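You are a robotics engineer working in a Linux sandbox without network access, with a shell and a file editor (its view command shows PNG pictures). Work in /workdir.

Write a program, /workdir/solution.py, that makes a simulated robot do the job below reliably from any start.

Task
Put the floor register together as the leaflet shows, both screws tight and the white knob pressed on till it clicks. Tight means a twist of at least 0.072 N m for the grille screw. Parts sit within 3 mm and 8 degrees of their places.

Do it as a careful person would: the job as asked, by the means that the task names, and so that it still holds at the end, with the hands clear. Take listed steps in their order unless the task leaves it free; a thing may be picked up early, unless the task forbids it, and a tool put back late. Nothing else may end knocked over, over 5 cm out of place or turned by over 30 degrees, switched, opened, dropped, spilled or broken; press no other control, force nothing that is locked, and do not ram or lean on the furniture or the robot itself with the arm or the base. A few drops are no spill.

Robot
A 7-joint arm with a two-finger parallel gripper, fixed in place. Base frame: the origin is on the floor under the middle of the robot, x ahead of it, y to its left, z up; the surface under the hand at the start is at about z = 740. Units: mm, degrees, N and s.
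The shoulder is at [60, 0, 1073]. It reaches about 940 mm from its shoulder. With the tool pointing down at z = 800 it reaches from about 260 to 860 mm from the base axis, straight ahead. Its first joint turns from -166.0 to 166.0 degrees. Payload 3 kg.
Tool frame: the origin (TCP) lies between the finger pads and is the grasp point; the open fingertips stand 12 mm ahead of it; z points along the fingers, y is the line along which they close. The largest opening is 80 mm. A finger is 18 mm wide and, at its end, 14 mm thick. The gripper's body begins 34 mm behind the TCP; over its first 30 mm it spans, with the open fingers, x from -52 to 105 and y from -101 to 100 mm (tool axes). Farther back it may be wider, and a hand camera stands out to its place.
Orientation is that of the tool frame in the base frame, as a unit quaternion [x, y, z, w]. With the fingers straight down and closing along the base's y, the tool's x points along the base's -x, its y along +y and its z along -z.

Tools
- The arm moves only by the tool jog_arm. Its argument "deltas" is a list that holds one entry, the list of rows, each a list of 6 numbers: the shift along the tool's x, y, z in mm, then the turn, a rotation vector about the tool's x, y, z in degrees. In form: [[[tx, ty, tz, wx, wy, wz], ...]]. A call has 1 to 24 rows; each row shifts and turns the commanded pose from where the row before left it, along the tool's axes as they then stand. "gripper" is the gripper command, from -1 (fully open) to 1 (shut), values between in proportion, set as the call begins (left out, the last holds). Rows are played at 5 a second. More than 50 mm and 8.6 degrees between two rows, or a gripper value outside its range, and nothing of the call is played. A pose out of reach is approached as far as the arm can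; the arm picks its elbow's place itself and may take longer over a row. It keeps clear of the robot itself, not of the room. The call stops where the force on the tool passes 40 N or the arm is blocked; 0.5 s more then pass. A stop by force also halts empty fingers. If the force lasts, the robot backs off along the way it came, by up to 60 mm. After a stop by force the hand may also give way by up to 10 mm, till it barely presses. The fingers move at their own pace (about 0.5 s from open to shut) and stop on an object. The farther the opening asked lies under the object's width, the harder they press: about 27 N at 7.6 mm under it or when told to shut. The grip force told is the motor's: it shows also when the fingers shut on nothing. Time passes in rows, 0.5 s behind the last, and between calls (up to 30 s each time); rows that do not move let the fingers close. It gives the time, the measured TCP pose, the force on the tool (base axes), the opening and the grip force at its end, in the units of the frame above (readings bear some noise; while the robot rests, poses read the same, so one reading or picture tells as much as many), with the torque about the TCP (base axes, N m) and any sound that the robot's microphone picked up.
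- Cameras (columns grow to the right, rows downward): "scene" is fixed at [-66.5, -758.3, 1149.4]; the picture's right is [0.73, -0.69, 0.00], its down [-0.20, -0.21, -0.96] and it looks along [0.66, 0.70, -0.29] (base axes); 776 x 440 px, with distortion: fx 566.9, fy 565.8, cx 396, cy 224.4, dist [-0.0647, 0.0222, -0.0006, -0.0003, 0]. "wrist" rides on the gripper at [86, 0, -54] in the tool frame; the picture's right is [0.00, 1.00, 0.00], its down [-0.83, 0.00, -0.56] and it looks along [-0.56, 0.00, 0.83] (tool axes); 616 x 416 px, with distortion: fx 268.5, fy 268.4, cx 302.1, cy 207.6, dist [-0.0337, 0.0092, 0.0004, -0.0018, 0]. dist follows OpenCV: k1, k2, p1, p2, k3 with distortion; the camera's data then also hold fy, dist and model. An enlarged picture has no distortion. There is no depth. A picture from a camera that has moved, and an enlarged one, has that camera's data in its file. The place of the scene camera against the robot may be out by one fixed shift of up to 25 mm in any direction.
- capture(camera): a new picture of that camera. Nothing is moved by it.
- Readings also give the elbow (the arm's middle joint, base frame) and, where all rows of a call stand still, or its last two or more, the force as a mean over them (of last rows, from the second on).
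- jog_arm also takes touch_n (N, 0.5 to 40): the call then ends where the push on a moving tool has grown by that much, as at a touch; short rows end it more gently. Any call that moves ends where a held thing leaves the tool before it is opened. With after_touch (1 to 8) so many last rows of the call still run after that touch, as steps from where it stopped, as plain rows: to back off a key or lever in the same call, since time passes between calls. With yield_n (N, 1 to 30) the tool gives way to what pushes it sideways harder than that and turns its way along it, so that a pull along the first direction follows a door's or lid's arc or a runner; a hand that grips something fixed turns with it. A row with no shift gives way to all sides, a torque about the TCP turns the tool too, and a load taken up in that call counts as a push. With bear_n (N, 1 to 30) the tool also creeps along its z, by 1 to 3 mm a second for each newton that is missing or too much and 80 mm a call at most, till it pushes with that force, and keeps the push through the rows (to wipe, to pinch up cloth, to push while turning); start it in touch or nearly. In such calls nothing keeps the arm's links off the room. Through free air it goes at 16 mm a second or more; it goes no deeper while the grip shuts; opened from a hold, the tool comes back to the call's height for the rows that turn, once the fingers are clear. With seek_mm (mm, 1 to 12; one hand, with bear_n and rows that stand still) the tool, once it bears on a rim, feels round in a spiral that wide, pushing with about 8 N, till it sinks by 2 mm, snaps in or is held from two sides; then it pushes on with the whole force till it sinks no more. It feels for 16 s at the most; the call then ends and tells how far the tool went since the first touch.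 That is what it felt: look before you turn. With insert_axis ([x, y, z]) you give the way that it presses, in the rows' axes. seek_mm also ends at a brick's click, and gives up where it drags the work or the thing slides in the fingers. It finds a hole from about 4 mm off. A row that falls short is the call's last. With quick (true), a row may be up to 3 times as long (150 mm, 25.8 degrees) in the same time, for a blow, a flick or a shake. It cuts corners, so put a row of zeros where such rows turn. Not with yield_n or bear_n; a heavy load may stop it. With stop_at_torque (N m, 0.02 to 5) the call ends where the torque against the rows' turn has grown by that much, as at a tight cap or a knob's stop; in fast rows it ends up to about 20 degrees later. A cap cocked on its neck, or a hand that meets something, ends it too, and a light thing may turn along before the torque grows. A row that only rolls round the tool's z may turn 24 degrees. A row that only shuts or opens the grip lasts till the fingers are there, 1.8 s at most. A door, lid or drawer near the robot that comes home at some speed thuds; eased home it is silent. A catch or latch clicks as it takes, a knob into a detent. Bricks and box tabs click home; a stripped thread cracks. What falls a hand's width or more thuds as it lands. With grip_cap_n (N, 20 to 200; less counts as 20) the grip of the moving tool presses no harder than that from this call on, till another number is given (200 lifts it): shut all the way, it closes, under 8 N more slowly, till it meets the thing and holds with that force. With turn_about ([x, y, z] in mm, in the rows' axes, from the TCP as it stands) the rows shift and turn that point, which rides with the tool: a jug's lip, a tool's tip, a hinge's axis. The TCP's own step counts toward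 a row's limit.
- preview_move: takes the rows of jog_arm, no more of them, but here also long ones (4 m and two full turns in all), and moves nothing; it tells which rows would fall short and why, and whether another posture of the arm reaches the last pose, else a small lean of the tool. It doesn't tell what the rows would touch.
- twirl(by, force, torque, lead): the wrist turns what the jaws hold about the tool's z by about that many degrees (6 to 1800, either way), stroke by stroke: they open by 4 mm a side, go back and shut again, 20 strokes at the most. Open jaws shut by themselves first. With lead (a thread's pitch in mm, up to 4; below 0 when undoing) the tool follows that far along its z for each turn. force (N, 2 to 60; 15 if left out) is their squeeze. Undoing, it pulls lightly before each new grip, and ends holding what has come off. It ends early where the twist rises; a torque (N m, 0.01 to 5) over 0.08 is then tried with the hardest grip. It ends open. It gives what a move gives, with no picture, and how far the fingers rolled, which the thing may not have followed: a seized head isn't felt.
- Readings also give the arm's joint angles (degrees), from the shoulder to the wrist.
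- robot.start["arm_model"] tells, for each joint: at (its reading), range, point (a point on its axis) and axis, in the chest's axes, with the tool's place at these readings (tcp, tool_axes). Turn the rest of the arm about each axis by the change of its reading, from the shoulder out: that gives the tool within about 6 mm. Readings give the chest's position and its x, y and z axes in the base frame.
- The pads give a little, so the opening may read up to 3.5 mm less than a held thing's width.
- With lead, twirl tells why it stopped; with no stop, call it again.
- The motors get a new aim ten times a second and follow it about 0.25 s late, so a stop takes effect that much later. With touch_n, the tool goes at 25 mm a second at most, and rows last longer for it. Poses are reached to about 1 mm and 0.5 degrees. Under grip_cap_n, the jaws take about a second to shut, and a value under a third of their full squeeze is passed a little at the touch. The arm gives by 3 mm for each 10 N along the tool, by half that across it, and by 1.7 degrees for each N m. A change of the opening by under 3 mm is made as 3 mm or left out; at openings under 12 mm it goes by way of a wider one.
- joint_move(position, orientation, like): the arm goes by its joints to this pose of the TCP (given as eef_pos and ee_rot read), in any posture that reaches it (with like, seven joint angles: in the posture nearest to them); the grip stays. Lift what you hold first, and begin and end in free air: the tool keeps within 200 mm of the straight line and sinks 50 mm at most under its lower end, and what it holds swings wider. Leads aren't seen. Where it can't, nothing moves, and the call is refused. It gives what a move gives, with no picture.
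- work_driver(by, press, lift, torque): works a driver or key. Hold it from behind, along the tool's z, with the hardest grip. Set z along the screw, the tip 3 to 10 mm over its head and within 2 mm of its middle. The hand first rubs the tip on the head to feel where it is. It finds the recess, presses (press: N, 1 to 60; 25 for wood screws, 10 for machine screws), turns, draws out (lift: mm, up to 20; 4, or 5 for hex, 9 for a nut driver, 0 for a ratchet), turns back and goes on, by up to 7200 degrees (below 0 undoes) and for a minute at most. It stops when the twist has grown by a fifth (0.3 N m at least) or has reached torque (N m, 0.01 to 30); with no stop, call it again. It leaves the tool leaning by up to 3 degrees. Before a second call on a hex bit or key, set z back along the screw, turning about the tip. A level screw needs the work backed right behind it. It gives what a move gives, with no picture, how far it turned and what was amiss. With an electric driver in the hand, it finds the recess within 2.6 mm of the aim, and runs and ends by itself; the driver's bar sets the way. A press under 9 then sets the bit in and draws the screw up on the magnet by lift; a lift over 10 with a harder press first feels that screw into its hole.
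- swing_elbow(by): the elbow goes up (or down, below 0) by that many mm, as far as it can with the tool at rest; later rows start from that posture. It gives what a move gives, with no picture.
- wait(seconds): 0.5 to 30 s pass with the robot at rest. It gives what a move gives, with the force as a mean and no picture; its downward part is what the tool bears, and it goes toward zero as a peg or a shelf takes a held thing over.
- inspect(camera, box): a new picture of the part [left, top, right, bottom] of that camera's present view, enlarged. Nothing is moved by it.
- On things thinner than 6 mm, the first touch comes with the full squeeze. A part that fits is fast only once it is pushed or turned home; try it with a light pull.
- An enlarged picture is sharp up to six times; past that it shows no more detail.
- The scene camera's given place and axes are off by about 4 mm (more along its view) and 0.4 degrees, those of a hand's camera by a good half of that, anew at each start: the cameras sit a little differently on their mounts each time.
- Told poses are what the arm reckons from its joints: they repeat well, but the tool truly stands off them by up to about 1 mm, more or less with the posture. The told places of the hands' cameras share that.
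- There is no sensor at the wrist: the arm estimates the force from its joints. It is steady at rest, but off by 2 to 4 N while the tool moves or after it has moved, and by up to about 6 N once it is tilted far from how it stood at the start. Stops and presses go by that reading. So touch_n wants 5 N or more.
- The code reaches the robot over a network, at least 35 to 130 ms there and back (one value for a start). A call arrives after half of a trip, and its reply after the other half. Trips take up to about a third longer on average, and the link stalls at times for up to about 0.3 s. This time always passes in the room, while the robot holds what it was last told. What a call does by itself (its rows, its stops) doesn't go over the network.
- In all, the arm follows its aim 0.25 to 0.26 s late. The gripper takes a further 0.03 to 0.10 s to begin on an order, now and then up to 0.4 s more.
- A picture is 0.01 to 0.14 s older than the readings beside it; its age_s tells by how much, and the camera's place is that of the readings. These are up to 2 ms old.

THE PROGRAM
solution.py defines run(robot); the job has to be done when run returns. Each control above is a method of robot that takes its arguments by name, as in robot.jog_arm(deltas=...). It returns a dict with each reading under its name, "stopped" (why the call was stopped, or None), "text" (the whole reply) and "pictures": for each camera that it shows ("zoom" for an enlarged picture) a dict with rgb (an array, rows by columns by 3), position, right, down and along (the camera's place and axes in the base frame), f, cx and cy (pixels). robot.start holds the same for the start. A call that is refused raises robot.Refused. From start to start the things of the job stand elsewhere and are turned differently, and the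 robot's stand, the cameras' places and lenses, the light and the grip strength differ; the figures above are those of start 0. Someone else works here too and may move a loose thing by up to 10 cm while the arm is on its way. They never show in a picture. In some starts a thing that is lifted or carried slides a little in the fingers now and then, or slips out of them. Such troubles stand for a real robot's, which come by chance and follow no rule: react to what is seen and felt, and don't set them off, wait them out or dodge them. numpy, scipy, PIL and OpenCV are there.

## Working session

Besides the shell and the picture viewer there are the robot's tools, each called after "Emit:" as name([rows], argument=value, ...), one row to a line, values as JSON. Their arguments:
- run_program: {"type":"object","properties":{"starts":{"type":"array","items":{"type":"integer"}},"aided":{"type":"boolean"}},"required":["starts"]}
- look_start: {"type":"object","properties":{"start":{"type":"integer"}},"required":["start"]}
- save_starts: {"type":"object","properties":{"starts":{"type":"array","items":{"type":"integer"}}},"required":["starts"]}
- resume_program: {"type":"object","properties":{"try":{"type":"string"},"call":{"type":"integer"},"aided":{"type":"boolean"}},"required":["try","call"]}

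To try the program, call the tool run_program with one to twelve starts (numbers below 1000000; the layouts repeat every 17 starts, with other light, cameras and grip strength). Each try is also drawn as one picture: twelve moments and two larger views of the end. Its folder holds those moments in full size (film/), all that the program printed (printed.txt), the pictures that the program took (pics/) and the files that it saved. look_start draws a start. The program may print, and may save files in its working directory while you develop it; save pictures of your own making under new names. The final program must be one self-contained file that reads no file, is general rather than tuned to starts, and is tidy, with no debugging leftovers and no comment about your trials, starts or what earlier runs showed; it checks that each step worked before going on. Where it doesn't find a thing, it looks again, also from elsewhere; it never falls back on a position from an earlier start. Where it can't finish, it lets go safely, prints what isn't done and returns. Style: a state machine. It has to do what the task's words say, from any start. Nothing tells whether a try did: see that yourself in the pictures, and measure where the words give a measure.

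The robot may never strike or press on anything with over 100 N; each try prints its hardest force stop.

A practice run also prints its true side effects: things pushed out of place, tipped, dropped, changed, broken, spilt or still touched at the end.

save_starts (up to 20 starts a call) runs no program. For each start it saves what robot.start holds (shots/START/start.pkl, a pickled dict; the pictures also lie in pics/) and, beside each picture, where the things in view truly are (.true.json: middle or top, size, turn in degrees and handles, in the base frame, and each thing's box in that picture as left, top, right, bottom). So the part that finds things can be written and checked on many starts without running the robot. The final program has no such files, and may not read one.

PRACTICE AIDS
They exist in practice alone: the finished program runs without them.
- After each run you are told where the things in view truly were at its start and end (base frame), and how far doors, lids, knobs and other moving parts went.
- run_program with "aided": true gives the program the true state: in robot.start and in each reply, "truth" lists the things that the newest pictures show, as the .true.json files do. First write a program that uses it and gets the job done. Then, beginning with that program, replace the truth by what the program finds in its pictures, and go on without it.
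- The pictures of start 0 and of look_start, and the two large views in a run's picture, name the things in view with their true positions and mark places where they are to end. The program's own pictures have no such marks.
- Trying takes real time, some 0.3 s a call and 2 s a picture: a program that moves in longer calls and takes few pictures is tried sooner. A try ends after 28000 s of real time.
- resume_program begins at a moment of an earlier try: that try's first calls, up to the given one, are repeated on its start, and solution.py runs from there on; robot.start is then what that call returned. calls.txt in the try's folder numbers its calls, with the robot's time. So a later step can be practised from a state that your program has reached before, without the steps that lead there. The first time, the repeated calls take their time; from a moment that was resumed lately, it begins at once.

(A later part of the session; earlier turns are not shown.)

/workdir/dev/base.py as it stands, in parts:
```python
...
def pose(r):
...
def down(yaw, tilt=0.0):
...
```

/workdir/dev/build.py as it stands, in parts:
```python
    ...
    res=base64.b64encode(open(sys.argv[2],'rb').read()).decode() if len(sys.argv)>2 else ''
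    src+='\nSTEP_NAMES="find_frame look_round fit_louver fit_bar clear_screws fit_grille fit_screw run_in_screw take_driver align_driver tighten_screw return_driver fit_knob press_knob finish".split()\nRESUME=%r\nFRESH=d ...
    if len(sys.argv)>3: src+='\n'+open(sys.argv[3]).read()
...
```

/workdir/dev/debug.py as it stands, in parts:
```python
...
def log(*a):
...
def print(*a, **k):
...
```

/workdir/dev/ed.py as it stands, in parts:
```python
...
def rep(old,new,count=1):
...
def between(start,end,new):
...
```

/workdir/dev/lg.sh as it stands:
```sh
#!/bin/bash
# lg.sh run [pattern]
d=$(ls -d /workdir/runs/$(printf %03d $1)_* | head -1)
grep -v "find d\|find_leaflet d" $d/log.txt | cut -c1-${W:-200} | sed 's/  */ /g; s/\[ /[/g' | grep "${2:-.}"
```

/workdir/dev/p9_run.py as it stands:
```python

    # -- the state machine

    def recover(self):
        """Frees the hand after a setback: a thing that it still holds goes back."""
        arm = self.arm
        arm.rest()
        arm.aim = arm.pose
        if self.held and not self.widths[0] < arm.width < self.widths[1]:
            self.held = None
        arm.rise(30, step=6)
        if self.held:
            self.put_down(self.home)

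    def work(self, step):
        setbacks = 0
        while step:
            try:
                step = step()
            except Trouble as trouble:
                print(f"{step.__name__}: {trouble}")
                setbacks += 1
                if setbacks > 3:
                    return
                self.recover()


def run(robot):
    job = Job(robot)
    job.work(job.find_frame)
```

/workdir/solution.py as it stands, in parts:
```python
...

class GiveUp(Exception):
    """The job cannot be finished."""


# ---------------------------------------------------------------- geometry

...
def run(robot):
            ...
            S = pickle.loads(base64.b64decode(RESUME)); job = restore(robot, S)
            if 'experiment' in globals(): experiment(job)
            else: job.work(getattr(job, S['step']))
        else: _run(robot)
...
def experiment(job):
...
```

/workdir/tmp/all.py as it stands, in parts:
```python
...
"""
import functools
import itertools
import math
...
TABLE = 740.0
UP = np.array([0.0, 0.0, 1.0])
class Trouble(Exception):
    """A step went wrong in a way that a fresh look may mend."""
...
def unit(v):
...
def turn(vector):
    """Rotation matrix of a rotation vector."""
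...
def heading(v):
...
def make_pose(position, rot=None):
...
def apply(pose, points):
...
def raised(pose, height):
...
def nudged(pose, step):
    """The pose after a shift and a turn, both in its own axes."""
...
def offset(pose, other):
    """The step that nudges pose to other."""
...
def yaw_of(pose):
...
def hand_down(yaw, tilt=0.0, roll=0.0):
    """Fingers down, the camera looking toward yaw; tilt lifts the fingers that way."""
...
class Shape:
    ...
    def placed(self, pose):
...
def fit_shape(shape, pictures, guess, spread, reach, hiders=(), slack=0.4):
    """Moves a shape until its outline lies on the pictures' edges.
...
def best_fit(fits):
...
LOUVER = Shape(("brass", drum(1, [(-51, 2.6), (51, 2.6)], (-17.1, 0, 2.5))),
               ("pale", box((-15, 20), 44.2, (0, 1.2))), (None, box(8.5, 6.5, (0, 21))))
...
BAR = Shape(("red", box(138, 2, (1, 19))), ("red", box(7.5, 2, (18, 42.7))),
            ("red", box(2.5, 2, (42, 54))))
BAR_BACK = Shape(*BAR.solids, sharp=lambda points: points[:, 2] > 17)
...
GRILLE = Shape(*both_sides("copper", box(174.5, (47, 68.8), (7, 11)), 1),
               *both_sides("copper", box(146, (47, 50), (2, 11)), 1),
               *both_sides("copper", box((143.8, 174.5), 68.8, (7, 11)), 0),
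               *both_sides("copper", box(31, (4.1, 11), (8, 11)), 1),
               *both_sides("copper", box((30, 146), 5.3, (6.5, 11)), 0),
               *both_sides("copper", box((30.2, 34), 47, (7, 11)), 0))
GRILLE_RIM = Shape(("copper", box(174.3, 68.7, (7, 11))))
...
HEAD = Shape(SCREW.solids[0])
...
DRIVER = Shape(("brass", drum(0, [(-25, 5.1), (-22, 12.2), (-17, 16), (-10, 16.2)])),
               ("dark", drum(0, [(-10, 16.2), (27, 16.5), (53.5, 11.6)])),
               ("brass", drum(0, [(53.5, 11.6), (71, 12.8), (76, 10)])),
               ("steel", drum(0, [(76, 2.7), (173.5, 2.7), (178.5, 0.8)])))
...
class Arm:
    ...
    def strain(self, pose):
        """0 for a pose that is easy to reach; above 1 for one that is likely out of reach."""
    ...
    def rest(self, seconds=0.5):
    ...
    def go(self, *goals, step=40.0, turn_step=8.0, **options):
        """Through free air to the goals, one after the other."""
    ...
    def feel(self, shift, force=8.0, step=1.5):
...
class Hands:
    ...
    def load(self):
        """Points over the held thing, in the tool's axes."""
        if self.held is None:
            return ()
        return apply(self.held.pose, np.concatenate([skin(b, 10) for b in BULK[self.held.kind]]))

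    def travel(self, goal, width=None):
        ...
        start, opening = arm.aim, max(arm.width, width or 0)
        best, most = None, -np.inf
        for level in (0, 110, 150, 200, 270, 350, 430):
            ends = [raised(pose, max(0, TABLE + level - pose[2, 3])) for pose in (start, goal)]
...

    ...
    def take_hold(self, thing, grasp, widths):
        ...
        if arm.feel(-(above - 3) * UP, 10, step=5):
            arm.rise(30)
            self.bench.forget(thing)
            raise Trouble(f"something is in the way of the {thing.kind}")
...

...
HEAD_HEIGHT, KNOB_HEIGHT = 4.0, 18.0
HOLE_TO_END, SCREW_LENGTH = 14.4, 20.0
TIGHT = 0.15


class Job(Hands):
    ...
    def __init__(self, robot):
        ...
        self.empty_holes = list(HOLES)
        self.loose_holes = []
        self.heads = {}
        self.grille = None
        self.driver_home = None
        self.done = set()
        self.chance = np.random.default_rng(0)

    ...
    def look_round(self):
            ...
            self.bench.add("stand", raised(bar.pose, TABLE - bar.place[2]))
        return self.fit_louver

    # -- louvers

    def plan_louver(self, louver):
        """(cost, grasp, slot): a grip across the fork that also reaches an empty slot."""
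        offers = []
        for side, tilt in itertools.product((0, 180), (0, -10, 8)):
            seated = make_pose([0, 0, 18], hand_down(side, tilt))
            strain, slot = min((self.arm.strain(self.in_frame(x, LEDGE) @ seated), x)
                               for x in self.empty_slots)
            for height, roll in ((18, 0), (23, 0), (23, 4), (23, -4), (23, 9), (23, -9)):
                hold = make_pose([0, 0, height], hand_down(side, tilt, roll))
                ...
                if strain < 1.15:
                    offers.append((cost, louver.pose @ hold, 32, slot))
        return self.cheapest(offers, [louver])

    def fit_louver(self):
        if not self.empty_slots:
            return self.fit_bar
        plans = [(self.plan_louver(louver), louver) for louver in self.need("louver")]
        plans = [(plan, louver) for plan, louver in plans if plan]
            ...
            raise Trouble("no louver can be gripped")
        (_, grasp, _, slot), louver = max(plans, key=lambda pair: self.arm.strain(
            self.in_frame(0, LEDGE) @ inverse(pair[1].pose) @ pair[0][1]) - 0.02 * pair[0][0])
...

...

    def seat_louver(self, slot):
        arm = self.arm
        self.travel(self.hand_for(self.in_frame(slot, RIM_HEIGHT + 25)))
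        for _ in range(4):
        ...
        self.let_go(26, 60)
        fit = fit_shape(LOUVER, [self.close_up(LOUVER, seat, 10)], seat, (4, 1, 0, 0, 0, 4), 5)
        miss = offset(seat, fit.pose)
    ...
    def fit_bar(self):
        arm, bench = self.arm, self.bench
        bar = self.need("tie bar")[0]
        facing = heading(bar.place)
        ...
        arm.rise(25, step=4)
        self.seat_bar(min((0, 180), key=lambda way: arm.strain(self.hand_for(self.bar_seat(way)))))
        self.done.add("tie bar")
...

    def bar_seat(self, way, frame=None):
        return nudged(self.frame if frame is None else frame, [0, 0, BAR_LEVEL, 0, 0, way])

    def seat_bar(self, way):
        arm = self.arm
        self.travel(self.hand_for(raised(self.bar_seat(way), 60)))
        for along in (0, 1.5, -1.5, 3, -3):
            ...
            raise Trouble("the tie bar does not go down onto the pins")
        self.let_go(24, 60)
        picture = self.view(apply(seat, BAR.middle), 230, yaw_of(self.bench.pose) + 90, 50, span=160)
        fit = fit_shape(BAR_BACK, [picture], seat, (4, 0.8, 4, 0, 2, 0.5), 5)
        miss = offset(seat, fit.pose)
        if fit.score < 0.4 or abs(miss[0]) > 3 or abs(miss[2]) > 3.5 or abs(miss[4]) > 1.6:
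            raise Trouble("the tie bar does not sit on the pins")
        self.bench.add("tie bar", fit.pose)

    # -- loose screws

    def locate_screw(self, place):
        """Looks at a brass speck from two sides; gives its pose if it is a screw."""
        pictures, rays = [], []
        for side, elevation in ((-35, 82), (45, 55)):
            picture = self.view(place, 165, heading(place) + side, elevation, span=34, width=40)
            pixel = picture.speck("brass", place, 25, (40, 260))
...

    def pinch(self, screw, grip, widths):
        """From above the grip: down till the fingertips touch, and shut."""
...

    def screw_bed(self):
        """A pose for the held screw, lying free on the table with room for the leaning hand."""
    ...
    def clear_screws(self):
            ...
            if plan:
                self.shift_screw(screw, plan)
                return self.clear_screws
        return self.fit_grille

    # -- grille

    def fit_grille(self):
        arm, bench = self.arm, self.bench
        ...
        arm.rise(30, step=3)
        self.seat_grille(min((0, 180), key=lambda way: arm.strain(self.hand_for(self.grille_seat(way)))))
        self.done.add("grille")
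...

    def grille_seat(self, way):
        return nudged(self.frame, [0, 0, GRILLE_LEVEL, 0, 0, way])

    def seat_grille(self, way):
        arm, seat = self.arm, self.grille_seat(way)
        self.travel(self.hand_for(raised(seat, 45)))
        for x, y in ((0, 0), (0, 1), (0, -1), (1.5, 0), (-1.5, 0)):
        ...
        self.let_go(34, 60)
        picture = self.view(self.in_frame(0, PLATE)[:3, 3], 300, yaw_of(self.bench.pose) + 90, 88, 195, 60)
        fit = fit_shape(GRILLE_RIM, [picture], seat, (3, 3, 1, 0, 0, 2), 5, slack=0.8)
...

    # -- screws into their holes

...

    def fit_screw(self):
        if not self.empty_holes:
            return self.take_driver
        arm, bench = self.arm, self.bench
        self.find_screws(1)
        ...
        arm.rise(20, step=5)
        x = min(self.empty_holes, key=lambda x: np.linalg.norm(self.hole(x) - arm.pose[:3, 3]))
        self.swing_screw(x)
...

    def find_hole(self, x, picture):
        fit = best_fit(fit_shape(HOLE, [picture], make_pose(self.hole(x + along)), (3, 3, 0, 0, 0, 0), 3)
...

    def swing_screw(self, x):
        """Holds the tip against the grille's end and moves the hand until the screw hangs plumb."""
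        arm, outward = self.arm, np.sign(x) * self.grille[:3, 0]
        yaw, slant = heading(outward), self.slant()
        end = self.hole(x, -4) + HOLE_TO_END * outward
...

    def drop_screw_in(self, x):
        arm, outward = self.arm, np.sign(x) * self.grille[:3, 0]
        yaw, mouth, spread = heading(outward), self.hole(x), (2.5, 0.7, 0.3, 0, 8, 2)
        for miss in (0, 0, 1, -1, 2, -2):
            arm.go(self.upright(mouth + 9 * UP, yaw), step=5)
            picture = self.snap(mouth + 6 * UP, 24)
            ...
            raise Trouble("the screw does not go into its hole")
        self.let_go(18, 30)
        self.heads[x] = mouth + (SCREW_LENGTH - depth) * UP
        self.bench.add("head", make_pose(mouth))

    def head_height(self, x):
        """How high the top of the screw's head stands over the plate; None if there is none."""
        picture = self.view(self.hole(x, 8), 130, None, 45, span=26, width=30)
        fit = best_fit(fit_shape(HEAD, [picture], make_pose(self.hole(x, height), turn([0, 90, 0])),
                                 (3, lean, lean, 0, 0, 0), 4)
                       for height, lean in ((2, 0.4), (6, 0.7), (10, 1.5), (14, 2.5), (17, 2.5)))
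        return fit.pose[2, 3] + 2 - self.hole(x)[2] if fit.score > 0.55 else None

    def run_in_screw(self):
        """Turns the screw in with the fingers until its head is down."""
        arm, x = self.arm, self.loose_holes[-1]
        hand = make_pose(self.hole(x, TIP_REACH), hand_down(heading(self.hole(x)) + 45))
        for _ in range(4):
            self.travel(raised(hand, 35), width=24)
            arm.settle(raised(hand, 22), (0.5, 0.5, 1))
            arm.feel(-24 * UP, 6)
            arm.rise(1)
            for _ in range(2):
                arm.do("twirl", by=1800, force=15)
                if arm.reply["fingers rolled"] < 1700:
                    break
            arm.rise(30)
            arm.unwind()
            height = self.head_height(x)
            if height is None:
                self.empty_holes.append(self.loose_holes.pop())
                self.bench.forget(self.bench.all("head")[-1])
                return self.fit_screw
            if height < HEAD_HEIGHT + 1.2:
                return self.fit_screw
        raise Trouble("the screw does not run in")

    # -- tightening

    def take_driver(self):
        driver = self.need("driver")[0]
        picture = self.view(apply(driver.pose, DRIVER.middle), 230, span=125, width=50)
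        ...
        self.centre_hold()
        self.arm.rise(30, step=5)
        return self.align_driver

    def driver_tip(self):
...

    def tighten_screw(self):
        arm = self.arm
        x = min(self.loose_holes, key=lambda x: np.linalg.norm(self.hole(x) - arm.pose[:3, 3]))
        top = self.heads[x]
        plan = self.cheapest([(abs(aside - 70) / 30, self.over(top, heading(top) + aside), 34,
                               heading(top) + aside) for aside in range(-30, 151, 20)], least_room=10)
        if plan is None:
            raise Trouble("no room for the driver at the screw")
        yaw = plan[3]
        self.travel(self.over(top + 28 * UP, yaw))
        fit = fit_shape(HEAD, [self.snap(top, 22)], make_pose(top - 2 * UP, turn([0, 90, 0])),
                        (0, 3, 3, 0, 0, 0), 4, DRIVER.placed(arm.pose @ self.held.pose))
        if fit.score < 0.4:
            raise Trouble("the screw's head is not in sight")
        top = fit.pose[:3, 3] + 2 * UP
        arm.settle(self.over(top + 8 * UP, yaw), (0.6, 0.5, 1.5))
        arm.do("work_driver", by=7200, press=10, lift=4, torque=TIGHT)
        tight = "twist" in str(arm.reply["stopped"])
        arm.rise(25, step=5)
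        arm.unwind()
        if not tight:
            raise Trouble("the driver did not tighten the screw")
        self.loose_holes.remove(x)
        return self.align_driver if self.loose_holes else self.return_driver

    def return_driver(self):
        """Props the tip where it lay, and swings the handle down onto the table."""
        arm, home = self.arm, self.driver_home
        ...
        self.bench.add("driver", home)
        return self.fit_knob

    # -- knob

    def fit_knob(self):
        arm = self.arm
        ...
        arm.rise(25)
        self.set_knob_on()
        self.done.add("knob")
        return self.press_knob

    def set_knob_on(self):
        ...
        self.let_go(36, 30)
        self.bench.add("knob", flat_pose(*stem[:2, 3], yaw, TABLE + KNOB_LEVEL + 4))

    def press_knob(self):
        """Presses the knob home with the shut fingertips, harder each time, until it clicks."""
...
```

```bash
cd /workdir && W=220 dev/lg.sh 23 | grep -v "settle\|feel\|grip " | head -70; for r in 22 24 25 26; do echo run $r; dev/lg.sh $r "held louver\|held tie\|held grille" | cut -c1-120; done
```

```text
[0 0s] STEP find_frame
[4 5s] fit#1 FRAME find_frame d [0.02 -1.25 0. 0. 0. 0.07] score 0.92 n 102 at [544.25 51.02 740. ] 90.1
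[7 8s] fit#2 ? calibrate d [-0.39 1.28 -1.39 0. 0. -0.12] score 0.79 n 113 at [-0.39 1.28 -1.39] -0.1
[10 11s] fit#3 FRAME measure_frame d [-0.42 0.14 0. 0. 0. -0.06] score 0.75 n 442 at [544.38 51.44 740. ] -90.0
[10 11s] STEP look_round
[19 24s] SURVEY False [('leaflet', 7, 156, -1), ('grille', -22, -189, 2), ('tie bar', 381, 20, 179), ('driver', 264, -223, 6), ('louver', -486, -156, 75), ('louver', -486, 17, 36), ('louver', -382, -143, 1), ('louver', -
[34 51s] SURVEY True [('grille', -22, -189, 2), ('tie bar', 381, 20, 179), ('driver', 264, -223, 6), ('louver', -486, -156, 75), ('louver', -486, 17, 36), ('louver', -382, -143, 1), ('louver', -244, -145, -2), ('louver',
[34 51s] STEP fit_louver
[38 61s] fit#35 LOUVER refit d [0.32 -1.84 0. 0. 0. 0.82] score 0.75 n 306 at [388.67 535.24 740. ] -13.7
[49 80s] fit#36 LOUVER check_hold d [-4.96 -1.33 0.6 -0.16 1.94 -0.31] score 0.57 n 250 at [542.52 -71.54 802.92] -90.6
[49 80s] held louver [4.67 -1.33 17.28] x [-57.26 -0.32 2.15] y [-0.31 57.3 0.16]
[49 80s] fit#37 FRAME refit_frame d [-0. 1.26 0. 0. 0. -0.01] score 1.00 n 43 at [545.64 51.44 740. ] -90.0
[53 84s] jog_arm {'touch_n': 10} -> stopped in row 2: the force on the tool changed by as much as was asked; the commanded pose now lies on the row's line, as far along as the tool got [546.8 -77.8 816.1] F [-5. -0
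[56 86s] fit#38 LOUVER check_hold d [4.48 1.47 -3.77 0.12 -2.99 0.43] score 0.59 n 226 at [546.99 -78.94 798.69] -89.3
[56 86s] held louver [0.34 0.11 21.22] x [-57.29 0.11 -0.84] y [0.11 57.3 0.03]
[56 86s] fit#39 FRAME refit_frame d [0. 1.38 0. 0. 0. 0.04] score 1.00 n 43 at [545.77 51.44 740. ] -90.0
[60 94s] jog_arm {'touch_n': 8.0} -> stopped in row 6: the force on the tool changed by as much as was asked; the commanded pose now lies on the row's line, as far along as the tool got [545.7 -75.3 773.4] F [-0.3 -
[65 100s] fit#40 LOUVER seat_louver d [0.9 0.55 0. 0. 0. -0.12] score 0.89 n 324 at [546.4 -75.46 752. ] -90.1
[65 100s] STEP fit_louver
[69 108s] fit#41 LOUVER refit d [2.2 -0.62 0. 0. 0. -0.36] score 0.83 n 309 at [562.26 534.82 740. ] -54.3
[78 123s] fit#42 LOUVER check_hold d [-0.28 -0.09 -0.46 -0.03 0.78 -0.03] score 0.93 n 238 at [544.74 177.65 801.94] -90.0
[78 123s] held louver [-0.48 0.09 17.96] x [57.3 0.03 0.68] y [0.03 -57.3 0.03]
[78 123s] fit#43 FRAME refit_frame d [0. 0.8 0. 0. 0. -0.04] score 0.63 n 46 at [545.18 51.44 740. ] -90.0
[81 130s] jog_arm {'touch_n': 8.0} -> stopped in row 6: the force on the tool changed by as much as was asked; the commanded pose now lies on the row's line, as far along as the tool got [545.8 176.2 769.7] F [-0.1 
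[86 135s] fit#44 LOUVER seat_louver d [1.2 0.24 0. 0. 0. 0.12] score 0.88 n 323 at [545.5 176.23 752. ] -89.9
[86 135s] STEP fit_louver
[89 140s] fit#45 LOUVER refit d [1.81 -0.68 0. 0. 0. -0.26] score 0.87 n 308 at [400.98 431.11 740. ] -89.2
[95 149s] jog_arm {} -> stopped in row 4: the held thing left the tool; the commanded pose is now the measured one [405.1 422.1 849.7] F [-0.2 -0.3 -0.5] w 0.0 
[95 149s] TROUBLE fit_louver the arm stopped: stopped in row 4: the held thing left the tool; the commanded pose is now the measured one
[95 149s] Traceback (most recent call last):
 File "solution.py", line 1249, in run
 else: _run(robot)
 ~~~~^^^^^^^
 File "solution.py", line 1150, in run
 job.work(job.find_frame)
 ~~~~~~~~^^^^^^^^^^^^^^^^
 File "solution.py", line 1145, in work
 step = step()
 File "solution.py", line 1228, in step
 try: return f(job)
 ~^^^^^
 File "solution.py", line 1055, in fit_louver
 self.seat_louver(slot)
 ~~~~~~~~~~~~~~~~^^^^^^
 File "solution.py", line 1066, in seat_louver
 self.travel(self.hand_for(self.in_frame(slot, RIM_HEIGHT + 25)))
 ~~~~~~~~~~~^^^^^^^^^^^^^^^^^^^^^^^^^^^^^^^^^^^^^^^^^^^^^^^^^^^^^
 File "solution.py", line 793, in travel
 arm.go(*best, goal, step=40 if self.held is None else 28, **options)
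 ~~~~~~^^^^^^^^^^^^^^^^^^^^^^^^^^^^^^^^^^^^^^^^^^^^^^^^^^^^^^^^^^^^^^
 File "solution.py", line 569, in go
 raise Trouble(f"the arm stopped: {stopped}")
<run_path>.Trouble: the arm stopped: stopped in row 4: the held thing left the tool; the commanded pose is now the measured one
run 22
run 24
[49 80s] held louver [-0.71 0.4 18.82] x [-57.28 -0.07 1.4 ] y [-0.07 57.3 -0.13]
[74 121s] held louver [-1. 0.1 18.28] x [57.29 -0.27 0.81] y [-0.27 -57.3 0. ]
[96 155s] held louver [0.14 0.07 20.58] x [57.29 -0.25 1.06] y [-0.24 -57.3 -0.13]
[118 188s] held louver [2.06 -0.03 17.88] x [56.97 0. 6.12] y [0.01 -57.3 -0.06]
[124 194s] held louver [0.25 0.27 17.6 ] x [57.17 -0.19 3.91] y [-0.19 -57.3 -0.02]
[149 230s] held louver [2.23 -0.04 18.34] x [57.04 -0.29 5.43] y [-0.28 -57.3 -0.1 ]
[154 238s] held louver [0.96 -0.07 18.55] x [57.16 -0.47 3.98] y [-0.46 -57.3 -0.21]
[177 273s] held louver [1.27 -0.02 18.33] x [57.1 -0.36 4.81] y [-0.35 -57.3 -0.16]
run 25
[202 312s] held louver [0.34 0.95 22.76] x [57.28 0.99 1.16] y [0.98 -57.29 0.49]
[210 324s] held louver [0.93 -0.15 26.01] x [57.25 -0.14 -2.45] y [-0.14 -57.3 -0.01]
[234 364s] held tie bar [-0.57 -0.23 36.94] x [-57.3 -0.38 -0.27] y [-0.38 57.3 -0.03]
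run 26
[234 364s] held tie bar [0.47 -0.13 37.24] x [-57.3 -0.2 -0.16] y [-0.2 57.3 -0.02]
[284 446s] held grille [-1.08 -0.37 17.44] x [-57.3 -0.06 0.18] y [-0.06 57.3 -0.71]
```

View /workdir/runs/023_start1/film.png

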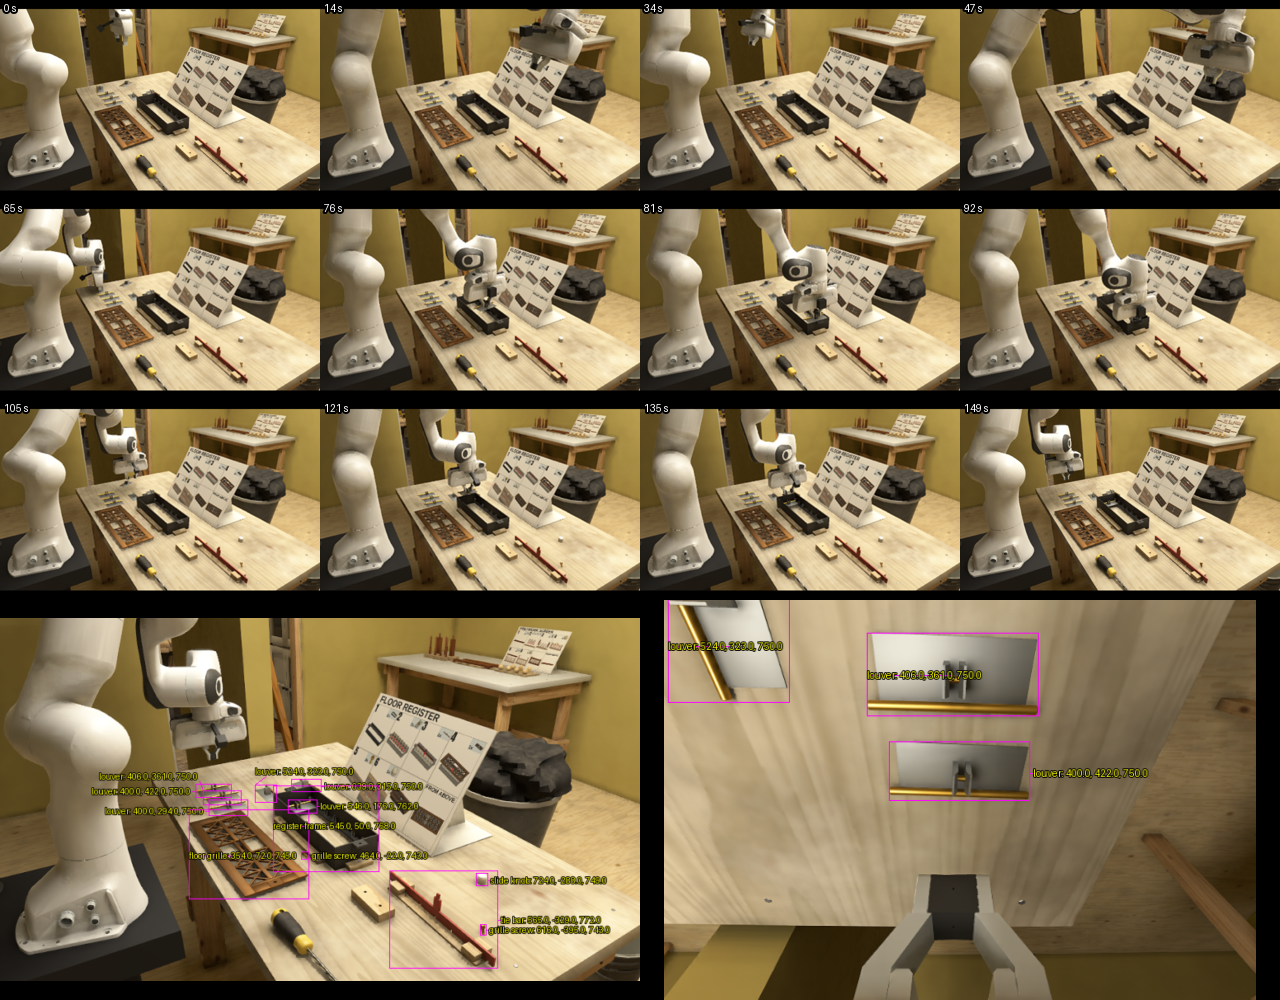

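```bash
cd /workdir && cp -r dev dev_bak1 && cat > tmp/e.py <<'EOF'
import sys; sys.path.insert(0,'dev')
from ed import *
rep('import functools\n','import collections\nimport functools\n')
rep('''        best, most = None, -np.inf
        for level in''','''        if self.bench.room(goal, opening, load=load) < -1:
            raise Trouble("no room for the hand")
        best, most = None, -np.inf
        for level in''')
rep('''        self.grille = None
        self.driver_home = None
''','''        self.grille = None
        self.slot = None
        self.driver_home = None
''')
# louvers
between('''    def fit_louver(self):''','''        plans = [(self.plan_louver''','''    def take_louver(self):
''')
rep('''        return self.fit_louver

    # -- louvers''','''        return self.take_louver

    # -- louvers''')
rep('''            strain, slot = min((self.arm.strain(self.in_frame(x, LEDGE) @ seated), x)
                               for x in self.empty_slots)
''','''            strain = min(self.arm.strain(self.in_frame(x, LEDGE) @ seated) for x in self.empty_slots)
''')
rep('''louver.pose @ hold, 32, slot))''','''louver.pose @ hold, 32))''')
rep('''"""(cost, grasp, slot): a grip''','''"""(cost, grasp, opening): a grip''')
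rep('''(_, grasp, _, slot), louver = max''','''(_, grasp, _), louver = max''')
rep('''        self.seat_louver(slot)
        self.empty_slots.remove(slot)
        return self.fit_louver
''','''        return self.seat_louver
''')
rep('''    def seat_louver(self, slot):
        arm = self.arm
''','''    def seat_louver(self):
        arm = self.arm
        slot = min(self.empty_slots, key=lambda x: arm.strain(self.hand_for(self.in_frame(x, LEDGE))))
''')
between('''        fit = fit_shape(LOUVER, [self.close_up(LOUVER, seat, 10)]''','''        arm, bench = self.arm, self.bench
        bar = self.need''','''        self.slot = slot
        return self.check_louver

    def louver_seated(self, slot, picture):
        seat = self.in_frame(slot, LEDGE)
        fit = fit_shape(LOUVER, [picture], seat, (4, 1, 0, 0, 0, 4), 5)
        miss = offset(seat, fit.pose)
        return fit.score > 0.35 and abs(miss[0]) < 3.5 and abs(miss[5]) < 3

    def check_louver(self):
        seat = self.in_frame(self.slot, LEDGE)
        if not (self.louver_seated(self.slot, self.close_up(LOUVER, seat, 10))
                or self.louver_seated(self.slot, self.view(seat[:3, 3], 200, None, 88, 80, 60))):
            raise Trouble("the louver does not lie in its notches")
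        self.empty_slots.remove(self.slot)
        return self.take_louver if self.empty_slots else self.take_bar

    # -- tie bar

    def take_bar(self):
''')
between('''        self.seat_bar(min(''','''    def bar_seat''','''        return self.seat_bar

''')
rep('''    def seat_bar(self, way):
        arm = self.arm
''','''    def seat_bar(self):
        arm = self.arm
        way = min((0, 180), key=lambda way: arm.strain(self.hand_for(self.bar_seat(way))))
''')
rep('''        self.let_go(24, 60)
        picture = self.view(apply(seat, BAR.middle), 230, yaw_of(self.bench.pose) + 90, 50, span=160)
        fit = fit_shape(BAR_BACK, [picture], seat, (4, 0.8, 4, 0, 2, 0.5), 5)
        miss = offset(seat, fit.pose)
        if fit.score < 0.4 or abs(miss[0]) > 3 or abs(miss[2]) > 3.5 or abs(miss[4]) > 1.6:
            raise Trouble("the tie bar does not sit on the pins")
        self.bench.add("tie bar", fit.pose)
''','''        self.let_go(24, 60)
        return self.check_bar

    def check_bar(self):
        seat = self.bar_seat(0)
        for aside, elevation in ((90, 50), (110, 60)):
            picture = self.view(apply(seat, BAR.middle), 230, yaw_of(self.bench.pose) + aside, elevation, 160)
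            fit = fit_shape(BAR_BACK, [picture], seat, (4, 0.8, 4, 0, 2, 0.5), 5)
            miss = offset(seat, fit.pose)
            if fit.score > 0.4 and abs(miss[0]) < 3 and abs(miss[2]) < 3.5 and abs(miss[4]) < 1.6:
                self.bench.add("tie bar", fit.pose)
                self.done.add("tie bar")
                return self.clear_screws
        raise Trouble("the tie bar does not sit on the pins")
''')
# screws
between('''    def pinch(self''','''    def screw_bed''','''    def pinch(self, screw, grip, widths, aside=0.0):
        """From above the grip: down till the fingertips touch, aside as far as is free, and shut."""
        arm = self.arm
        arm.go(raised(grip, arm.aim[2, 3] - grip[2, 3]), step=15)
        touched = arm.feel((grip[2, 3] + 14 - arm.aim[2, 3]) * UP, 10, step=5)
        if not touched:
            arm.settle(raised(grip, 14), (0.6, 0.6, 0.8), 3)
            arm.feel(-16.5 * UP, 6)
        if arm.pose[2, 3] > grip[2, 3] + 2.5:
            arm.rise(40)
            self.bench.forget(screw)
            raise Trouble("something is in the way of the screw")
        if aside:
            arm.rise(1.5)
            arm.feel(aside * unit(grip[:3, 0] * [1, 1, 0]), 5, step=1)
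            arm.feel(-2.5 * UP, 5, step=1)
        self.shut_on(screw, widths)

    def plan_shift(self, screw):
        """(cost, grip, opening, aside): any grip on a screw, best across its head."""
        axis, offers = screw.pose[:3, 0], []
        for yaw in heading(axis) + np.arange(0, 360, 15):
            along = abs(hand_down(yaw)[:, 1] @ axis)
            point = screw.place + 8 * min(1, 1.5 * along) * axis
            awkward = 8 * along if along < 0.3 else 3 if along > 0.97 else 6
            for tilt, aside in itertools.product((0, 12, -12, 24, -24), (0, 5, -5, 9, -9)):
                cost = awkward + abs(tilt) / 8 + abs(aside) / 3 + self.chance.uniform(0, 1.5)
                offers.append((cost, self.screw_grip(point, yaw, tilt, aside), 18 + 12 * along, aside))
        return self.cheapest(offers, [screw], 2, spare=6)

    def shift_screw(self, screw, plan):
        """Lays a screw where it can be taken for its hole."""
        _, grip, width, aside = plan
        self.travel(raised(grip, 45), width)
        self.pinch(screw, grip, (3.5, 22), aside)
        if self.arm.width < 12:
            self.centre_hold()
        self.arm.rise(20, step=5)
        self.put_down(self.screw_bed()).pose[2, 3] = TABLE + 4.2

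''')
rep('''        return self.fit_grille
''','''        return self.take_grille
''')
rep('''    def fit_grille(self):''','''    def take_grille(self):''')
between('''        self.seat_grille(min(''','''    def grille_seat''','''        return self.seat_grille

''')
rep('''    def seat_grille(self, way):
        arm, seat = self.arm, self.grille_seat(way)
''','''    def seat_grille(self):
        arm = self.arm
        seat = min(map(self.grille_seat, (0, 180)), key=lambda seat: arm.strain(self.hand_for(seat)))
''')
between('''        picture = self.view(self.in_frame(0, PLATE)[:3, 3], 300, yaw_of(self.bench.pose) + 90, 88''','''    # -- screws into''','''        return self.check_grille

    def check_grille(self):
        seat = self.grille_seat(0)
        for elevation in (88, 70):
            picture = self.view(apply(seat, GRILLE.middle), 300, yaw_of(self.bench.pose) + 90, elevation, 195, 60)
            fit = fit_shape(GRILLE_RIM, [picture], seat, (3, 3, 1, 0, 0, 2), 5, slack=0.8)
            miss = offset(seat, fit.pose)
            if fit.score > 0.5 and np.abs(miss).max() < 3:
                self.grille = nudged(seat, miss * [1, 1, 0, 0, 0, 1])
                self.bench.add("grille", self.grille)
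                self.done.add("grille")
                return self.take_screw
        raise Trouble("the grille does not sit on the frame")

''')
rep('''    def fit_screw(self):
        if not self.empty_holes:
            return self.take_driver
''','''    def take_screw(self):
''')
rep('''            self.shift_screw(screw, plan)
            return self.fit_screw
''','''            self.shift_screw(screw, plan)
            return self.take_screw
''')
between('''        x = min(self.empty_holes, key=lambda x: np.linalg.norm(self.hole(x) - arm''','''    def find_hole''','''        return self.swing_screw

    def nearest(self, holes):
        return min(holes, key=lambda x: np.linalg.norm(self.hole(x) - self.arm.pose[:3, 3]))

''')
rep('''    def swing_screw(self, x):
        """Holds the tip against the grille's end and moves the hand until the screw hangs plumb."""
        arm, outward = self.arm, np.sign(x) * self.grille[:3, 0]
''','''    def swing_screw(self):
        """Holds the tip against the grille's end and moves the hand until the screw hangs plumb."""
        arm, x = self.arm, self.nearest(self.empty_holes)
        outward = np.sign(x) * self.grille[:3, 0]
''')
rep('''step=4)

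    def drop_screw_in(self, x):
        arm, outward = self.arm, np.sign(x) * self.grille[:3, 0]
''','''step=4)
        return self.drop_screw_in

    def drop_screw_in(self):
        arm, x = self.arm, self.nearest(self.empty_holes)
        outward = np.sign(x) * self.grille[:3, 0]
''')
between('''        self.let_go(18, 30)''',None,'''        self.let_go(18, 30)
        self.empty_holes.remove(x)
        self.loose_heads[x] = mouth
        return self.run_in_screw

    def measure_head(self, x):
        """Notes the top of the head of the screw in this hole; tells whether there is one."""
        mouth = np.r_[self.loose_heads[x][:2], TABLE + PLATE]
        for aside in (0, 60):
            picture = self.view(mouth + 6 * UP, 130, heading(mouth) + aside, 45, span=26, width=30)
            fit = best_fit(fit_shape(HEAD, [picture], make_pose(mouth + height * UP, turn([0, 90, 0])),
                                     (3, 0.5, 0.5, 0, 0, 0), 3) for height in (2, 4.5, 7))
            if fit.score > 0.55:
                self.loose_heads[x] = fit.pose[:3, 3] + 2 * UP
                return True
        return False

    def run_in_screw(self):
        """Turns the screw in with the fingers until its head is about down."""
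        arm, x = self.arm, self.nearest(self.loose_heads)
        mouth = self.loose_heads[x]
        hand = make_pose(mouth + TIP_REACH * UP, hand_down(heading(mouth) + 45))
        self.travel(raised(hand, 30), width=24)
        arm.settle(raised(hand, 14), (0.5, 0.5, 1))
        arm.feel(-16 * UP, 6)
        if arm.pose[2, 3] < hand[2, 3] + 2.5:
            arm.rise(1)
            left = RUN_IN
            while left > 150:
                before = arm.reply["time_s"]
                arm.do("twirl", by=min(left, 1800), force=15)
                left -= arm.reply["fingers rolled"]
                if arm.reply["time_s"] < before + 50 or arm.reply["fingers rolled"] < 300:
                    break
        arm.rise(30)
        arm.unwind()
        if self.measure_head(x):
            self.bench.add("head", make_pose(mouth))
        else:
            self.empty_holes.append(x)
            del self.loose_heads[x]
        return self.take_screw if self.empty_holes else self.take_driver
''')
rep('''        self.loose_holes = []
        self.heads = {}
''','''        self.loose_heads = {}
''')
rep('''HOLE_TO_END, SCREW_LENGTH = 14.4, 20.0
''','''HOLE_TO_END = 14.4
THREAD_PITCH, RUN_IN = 0.8, 2250.0
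''')
between('''    def tighten_screw''','''    def return_driver''','''    def tighten_screw(self):
        arm, x = self.arm, self.nearest(self.loose_heads)
        top = self.loose_heads[x]
        plan = self.cheapest([(abs(aside - 70) / 30, self.over(top, heading(top) + aside), 34,
                               heading(top) + aside) for aside in range(-30, 151, 20)], least_room=10)
        if plan is None:
            raise Trouble("no room for the driver at the screw")
        yaw = plan[3]
        self.travel(self.over(top + 28 * UP, yaw))
        fit = fit_shape(HEAD, [self.snap(top, 22)], make_pose(top - 2 * UP, turn([0, 90, 0])),
                        (0, 3, 3, 0, 0, 0), 4, DRIVER.placed(arm.pose @ self.held.pose))
        if fit.score > 0.4:
            top = fit.pose[:3, 3] + 2 * UP
        arm.settle(self.over(top + 7 * UP, yaw), (0.6, 0.5, 1.5), touch_n=10)
        arm.do("work_driver", by=1440, press=10, lift=4, torque=TIGHT)
        height = self.tip()[2] - self.hole(x)[2]
        log("tip height", height)
        tight = "twist" in str(arm.reply["stopped"]) and height < HEAD_HEIGHT + 1
        sunk = arm.reply.get("turned", 0) / 360 * THREAD_PITCH
        self.loose_heads[x][2] = max(top[2] - sunk, self.hole(x, HEAD_HEIGHT)[2])
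        arm.rise(25, step=5)
        arm.unwind()
        if tight:
            del self.loose_heads[x]
        return self.align_driver if self.loose_heads else self.return_driver

''')
rep('''        if self.held is None:
            return self.take_driver
        offers = []''','''        offers = []''')
rep('''        self.arm.rise(30, step=5)
        return self.align_driver
''','''        self.arm.rise(30, step=5)
        return self.align_driver if self.loose_heads else self.return_driver
''')
rep('''        return self.fit_knob

''','''        return self.take_knob

''')
rep('''    def fit_knob(self):''','''    def take_knob(self):''')
rep('''        self.set_knob_on()
        self.done.add("knob")
        return self.press_knob
''','''        return self.set_knob_on
''')
rep('''TABLE + KNOB_LEVEL + 4))
''','''TABLE + KNOB_LEVEL + 4))
        return self.press_knob
''')
rep('''                arm.rise(30)
                return self.finish''','''                self.done.add("knob")
                arm.rise(30)
                return self.finish''')
open('dev/p9_run.py','w').write('''
    # -- the state machine

    def progress(self):
        return len(self.empty_slots), len(self.done), len(self.empty_holes), len(self.loose_heads)

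    def undone(self):
        left = [f"{len(self.empty_slots)} louvers"] * bool(self.empty_slots)
        left += [f"the {kind}" for kind in ("tie bar", "grille", "knob") if kind not in self.done]
        left += [f"{len(self.empty_holes)} screws to put in"] * bool(self.empty_holes)
        return left + [f"{len(self.loose_heads)} screws to tighten"] * bool(self.loose_heads)

    def recover(self):
        """Frees the hand after a setback, and notes whether it still holds its thing."""
        arm = self.arm
        arm.rest()
        arm.aim = arm.pose
        if self.held and not self.widths[0] < arm.width < self.widths[1]:
            self.held = None
        if arm.height < 250:
            arm.rise(25, step=6)

    def put_back(self):
        if self.held and self.held.kind == "driver":
            self.return_driver()
        elif self.held and self.held.kind == "screw":
            self.put_down(self.screw_bed())
        elif self.held:
            self.put_down(self.home)

    def work(self, step):
        """Runs the steps. One that meets trouble is tried again, then begun anew empty-handed."""
        visits, anew = collections.Counter(), step
        while step:
            stage = step.__name__, self.progress()
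            visits[stage] += 1
            if visits[stage] > MOST_VISITS:
                return
            if not self.held:
                anew = step
            try:
                step = step()
            except (Trouble, self.robot.Refused) as trouble:
                print(f"{step.__name__}: {trouble}")
                self.carefully(self.recover)
                if step == anew or visits[stage] % 2 == 0:
                    self.carefully(self.put_back)
                if not self.held:
                    step = anew

    def carefully(self, action):
        for _ in range(3):
            try:
                return action()
            except (Trouble, self.robot.Refused) as trouble:
                print(f"{action.__name__}: {trouble}")
                action, self.held = action, self.held


def run(robot):
    job = Job(robot)
    job.work(job.find_frame)
    job.carefully(job.put_back)
    if job.undone():
        print("Not done:", ", ".join(job.undone()))
''')
rep('''TIGHT = 0.15
''','''TIGHT = 0.15
MOST_VISITS = 7
''')
EOF
python3 tmp/e.py && python3 - <<'EOF'
import re
s=open('/workdir/dev/build.py').read()
s=re.sub(r'STEP_NAMES="[^"]*"','STEP_NAMES="find_frame look_round take_louver seat_louver check_louver take_bar seat_bar check_bar clear_screws take_grille seat_grille check_grille take_screw swing_screw drop_screw_in run_in_screw take_driver align_driver tighten_screw return_driver take_knob set_knob_on press_knob finish"',s)
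s=s.replace('heads={}','loose_heads={},slot=None')
open('/workdir/dev/build.py','w').write(s)
EOF
grep -n "fit_louver\|fit_screw\|fit_bar\|fit_grille\|fit_knob\|loose_holes\|self.heads" dev/p*.py
```

```text
(no output)
```

```bash
cd /workdir && cat > tmp/e.py <<'EOF'
import sys; sys.path.insert(0,'dev')
from ed import *
between('''    def recover(self):''',None,'''    def put_back(self):
        if self.held.kind == "driver":
            self.return_driver()
        else:
            self.put_down(self.screw_bed() if self.held.kind == "screw" else self.home)

    def recover(self, put_back):
        """Frees the hand after a setback, and notes whether it still holds its thing."""
        arm = self.arm
        for _ in range(3):
            try:
                arm.rest()
                arm.aim = arm.pose
                if self.held and not self.widths[0] < arm.width < self.widths[1]:
                    self.held = None
                if arm.height < 250:
                    arm.rise(25, step=6)
                if self.held and put_back:
                    self.put_back()
                return
            except (Trouble, self.robot.Refused) as trouble:
                print(f"recover: {trouble}")

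    def work(self, step):
        """Runs the steps. One that meets trouble is tried again, then begun anew empty-handed."""
        visits, anew = collections.Counter(), step
        while step:
            stage = step.__name__, self.progress()
            visits[stage] += 1
            if visits[stage] > MOST_VISITS:
                self.recover(put_back=True)
                return
            if not self.held:
                anew = step
            try:
                step = step()
            except (Trouble, self.robot.Refused) as trouble:
                print(f"{step.__name__}: {trouble}")
                self.recover(put_back=step == anew or visits[stage] % 2 == 0)
                if not self.held:
                    step = anew


def run(robot):
    job = Job(robot)
    job.work(job.find_frame)
    if job.undone():
        print("Not done:", ", ".join(job.undone()))
''')
rep('''class GiveUp(Exception):
    """The job cannot be finished."""


''','')
rep('''            if 'experiment' in globals(): experiment(job)
''','''            S['step'] = S['step'].replace('fit_', 'take_')
            if 'experiment' in globals(): experiment(job)
''')
EOF
python3 tmp/e.py; python3 dev/build.py dev runs/031_start1/state338.pkl; python3 -m pyflakes solution.py 2>&1 | head
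```

```text
1951 lines
python3.13: No module named pyflakes
```

Emit:
resume_program(try="031_start1", call=337)

```text
start 1: the program ran to its end; ended at 965 s after 181 calls; force stops 0; side effects: none; picture: runs/037_start1/film.png
truly, at the start (base frame, mm): louver middle [400.0, 294.0, 750.0], turned -92.0 degrees; louver middle [406.0, 361.0, 750.0], turned -91.0 degrees; louver middle [402.0, 431.0, 750.0], turned -89.0 degrees; louver middle [390.0, 535.0, 750.0], turned -15.0 degrees; louver middle [563.0, 535.0, 750.0], turned -54.0 degrees; louver middle [639.0, 315.0, 750.0], turned -173.0 degrees; louver middle [524.0, 323.0, 750.0], turned 179.0 degrees; tie bar middle [565.0, -329.0, 772.0], turned -91.0 degrees; floor grille middle [354.0, 72.0, 745.0], turned -88.0 degrees; grille screw middle [464.0, -22.0, 743.0], turned -169.0 degrees; grille screw middle [616.0, -395.0, 743.0], turned -72.0 degrees; slide knob middle [724.0, -288.0, 749.0], turned 21.0 degrees; register frame middle [545.0, 50.0, 768.0], turned -90.0 degrees
truly, at the end (base frame, mm): louver middle [544.0, 50.0, 762.0], turned -90.0 degrees; louver middle [544.0, 92.0, 762.0], turned -90.0 degrees; louver middle [544.0, 134.0, 762.0], turned -90.0 degrees; louver middle [545.0, -76.0, 762.0], turned -90.0 degrees; louver middle [544.0, 176.0, 762.0], turned -90.0 degrees; louver middle [545.0, 8.0, 762.0], turned -90.0 degrees; louver middle [545.0, -34.0, 762.0], turned -90.0 degrees; tie bar middle [544.0, 50.0, 786.0], turned -90.0 degrees; floor grille middle [544.0, 51.0, 795.0], turned 90.0 degrees; grille screw middle [465.0, -38.0, 743.0], turned -164.0 degrees; grille screw middle [544.0, -113.0, 795.0], turned 143.0 degrees; slide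 knob middle [724.0, -288.0, 749.0], turned 21.0 degrees; register frame middle [545.0, 50.0, 768.0], turned -90.0 degrees; screw block middle [490.0, -240.0, 749.0], turned -90.0 degrees; cross screwdriver middle [329.0, -291.0, 755.0], turned -85.0 degrees; slotted block middle [565.0, -329.0, 749.0], turned -91.0 degrees
take_screw: the fingers missed the screw
take_screw: a screw lies where the fingers cannot reach it
take_screw: a screw lies where the fingers cannot reach it
take_screw: a screw lies where the fingers cannot reach it
take_screw: a screw lies where the fingers cannot reach it
take_screw: a screw lies where the fingers cannot reach it
take_screw: a screw lies where the fingers cannot reach it
calls 519 pics 44 sim 965s real 551s cpu 15s
```

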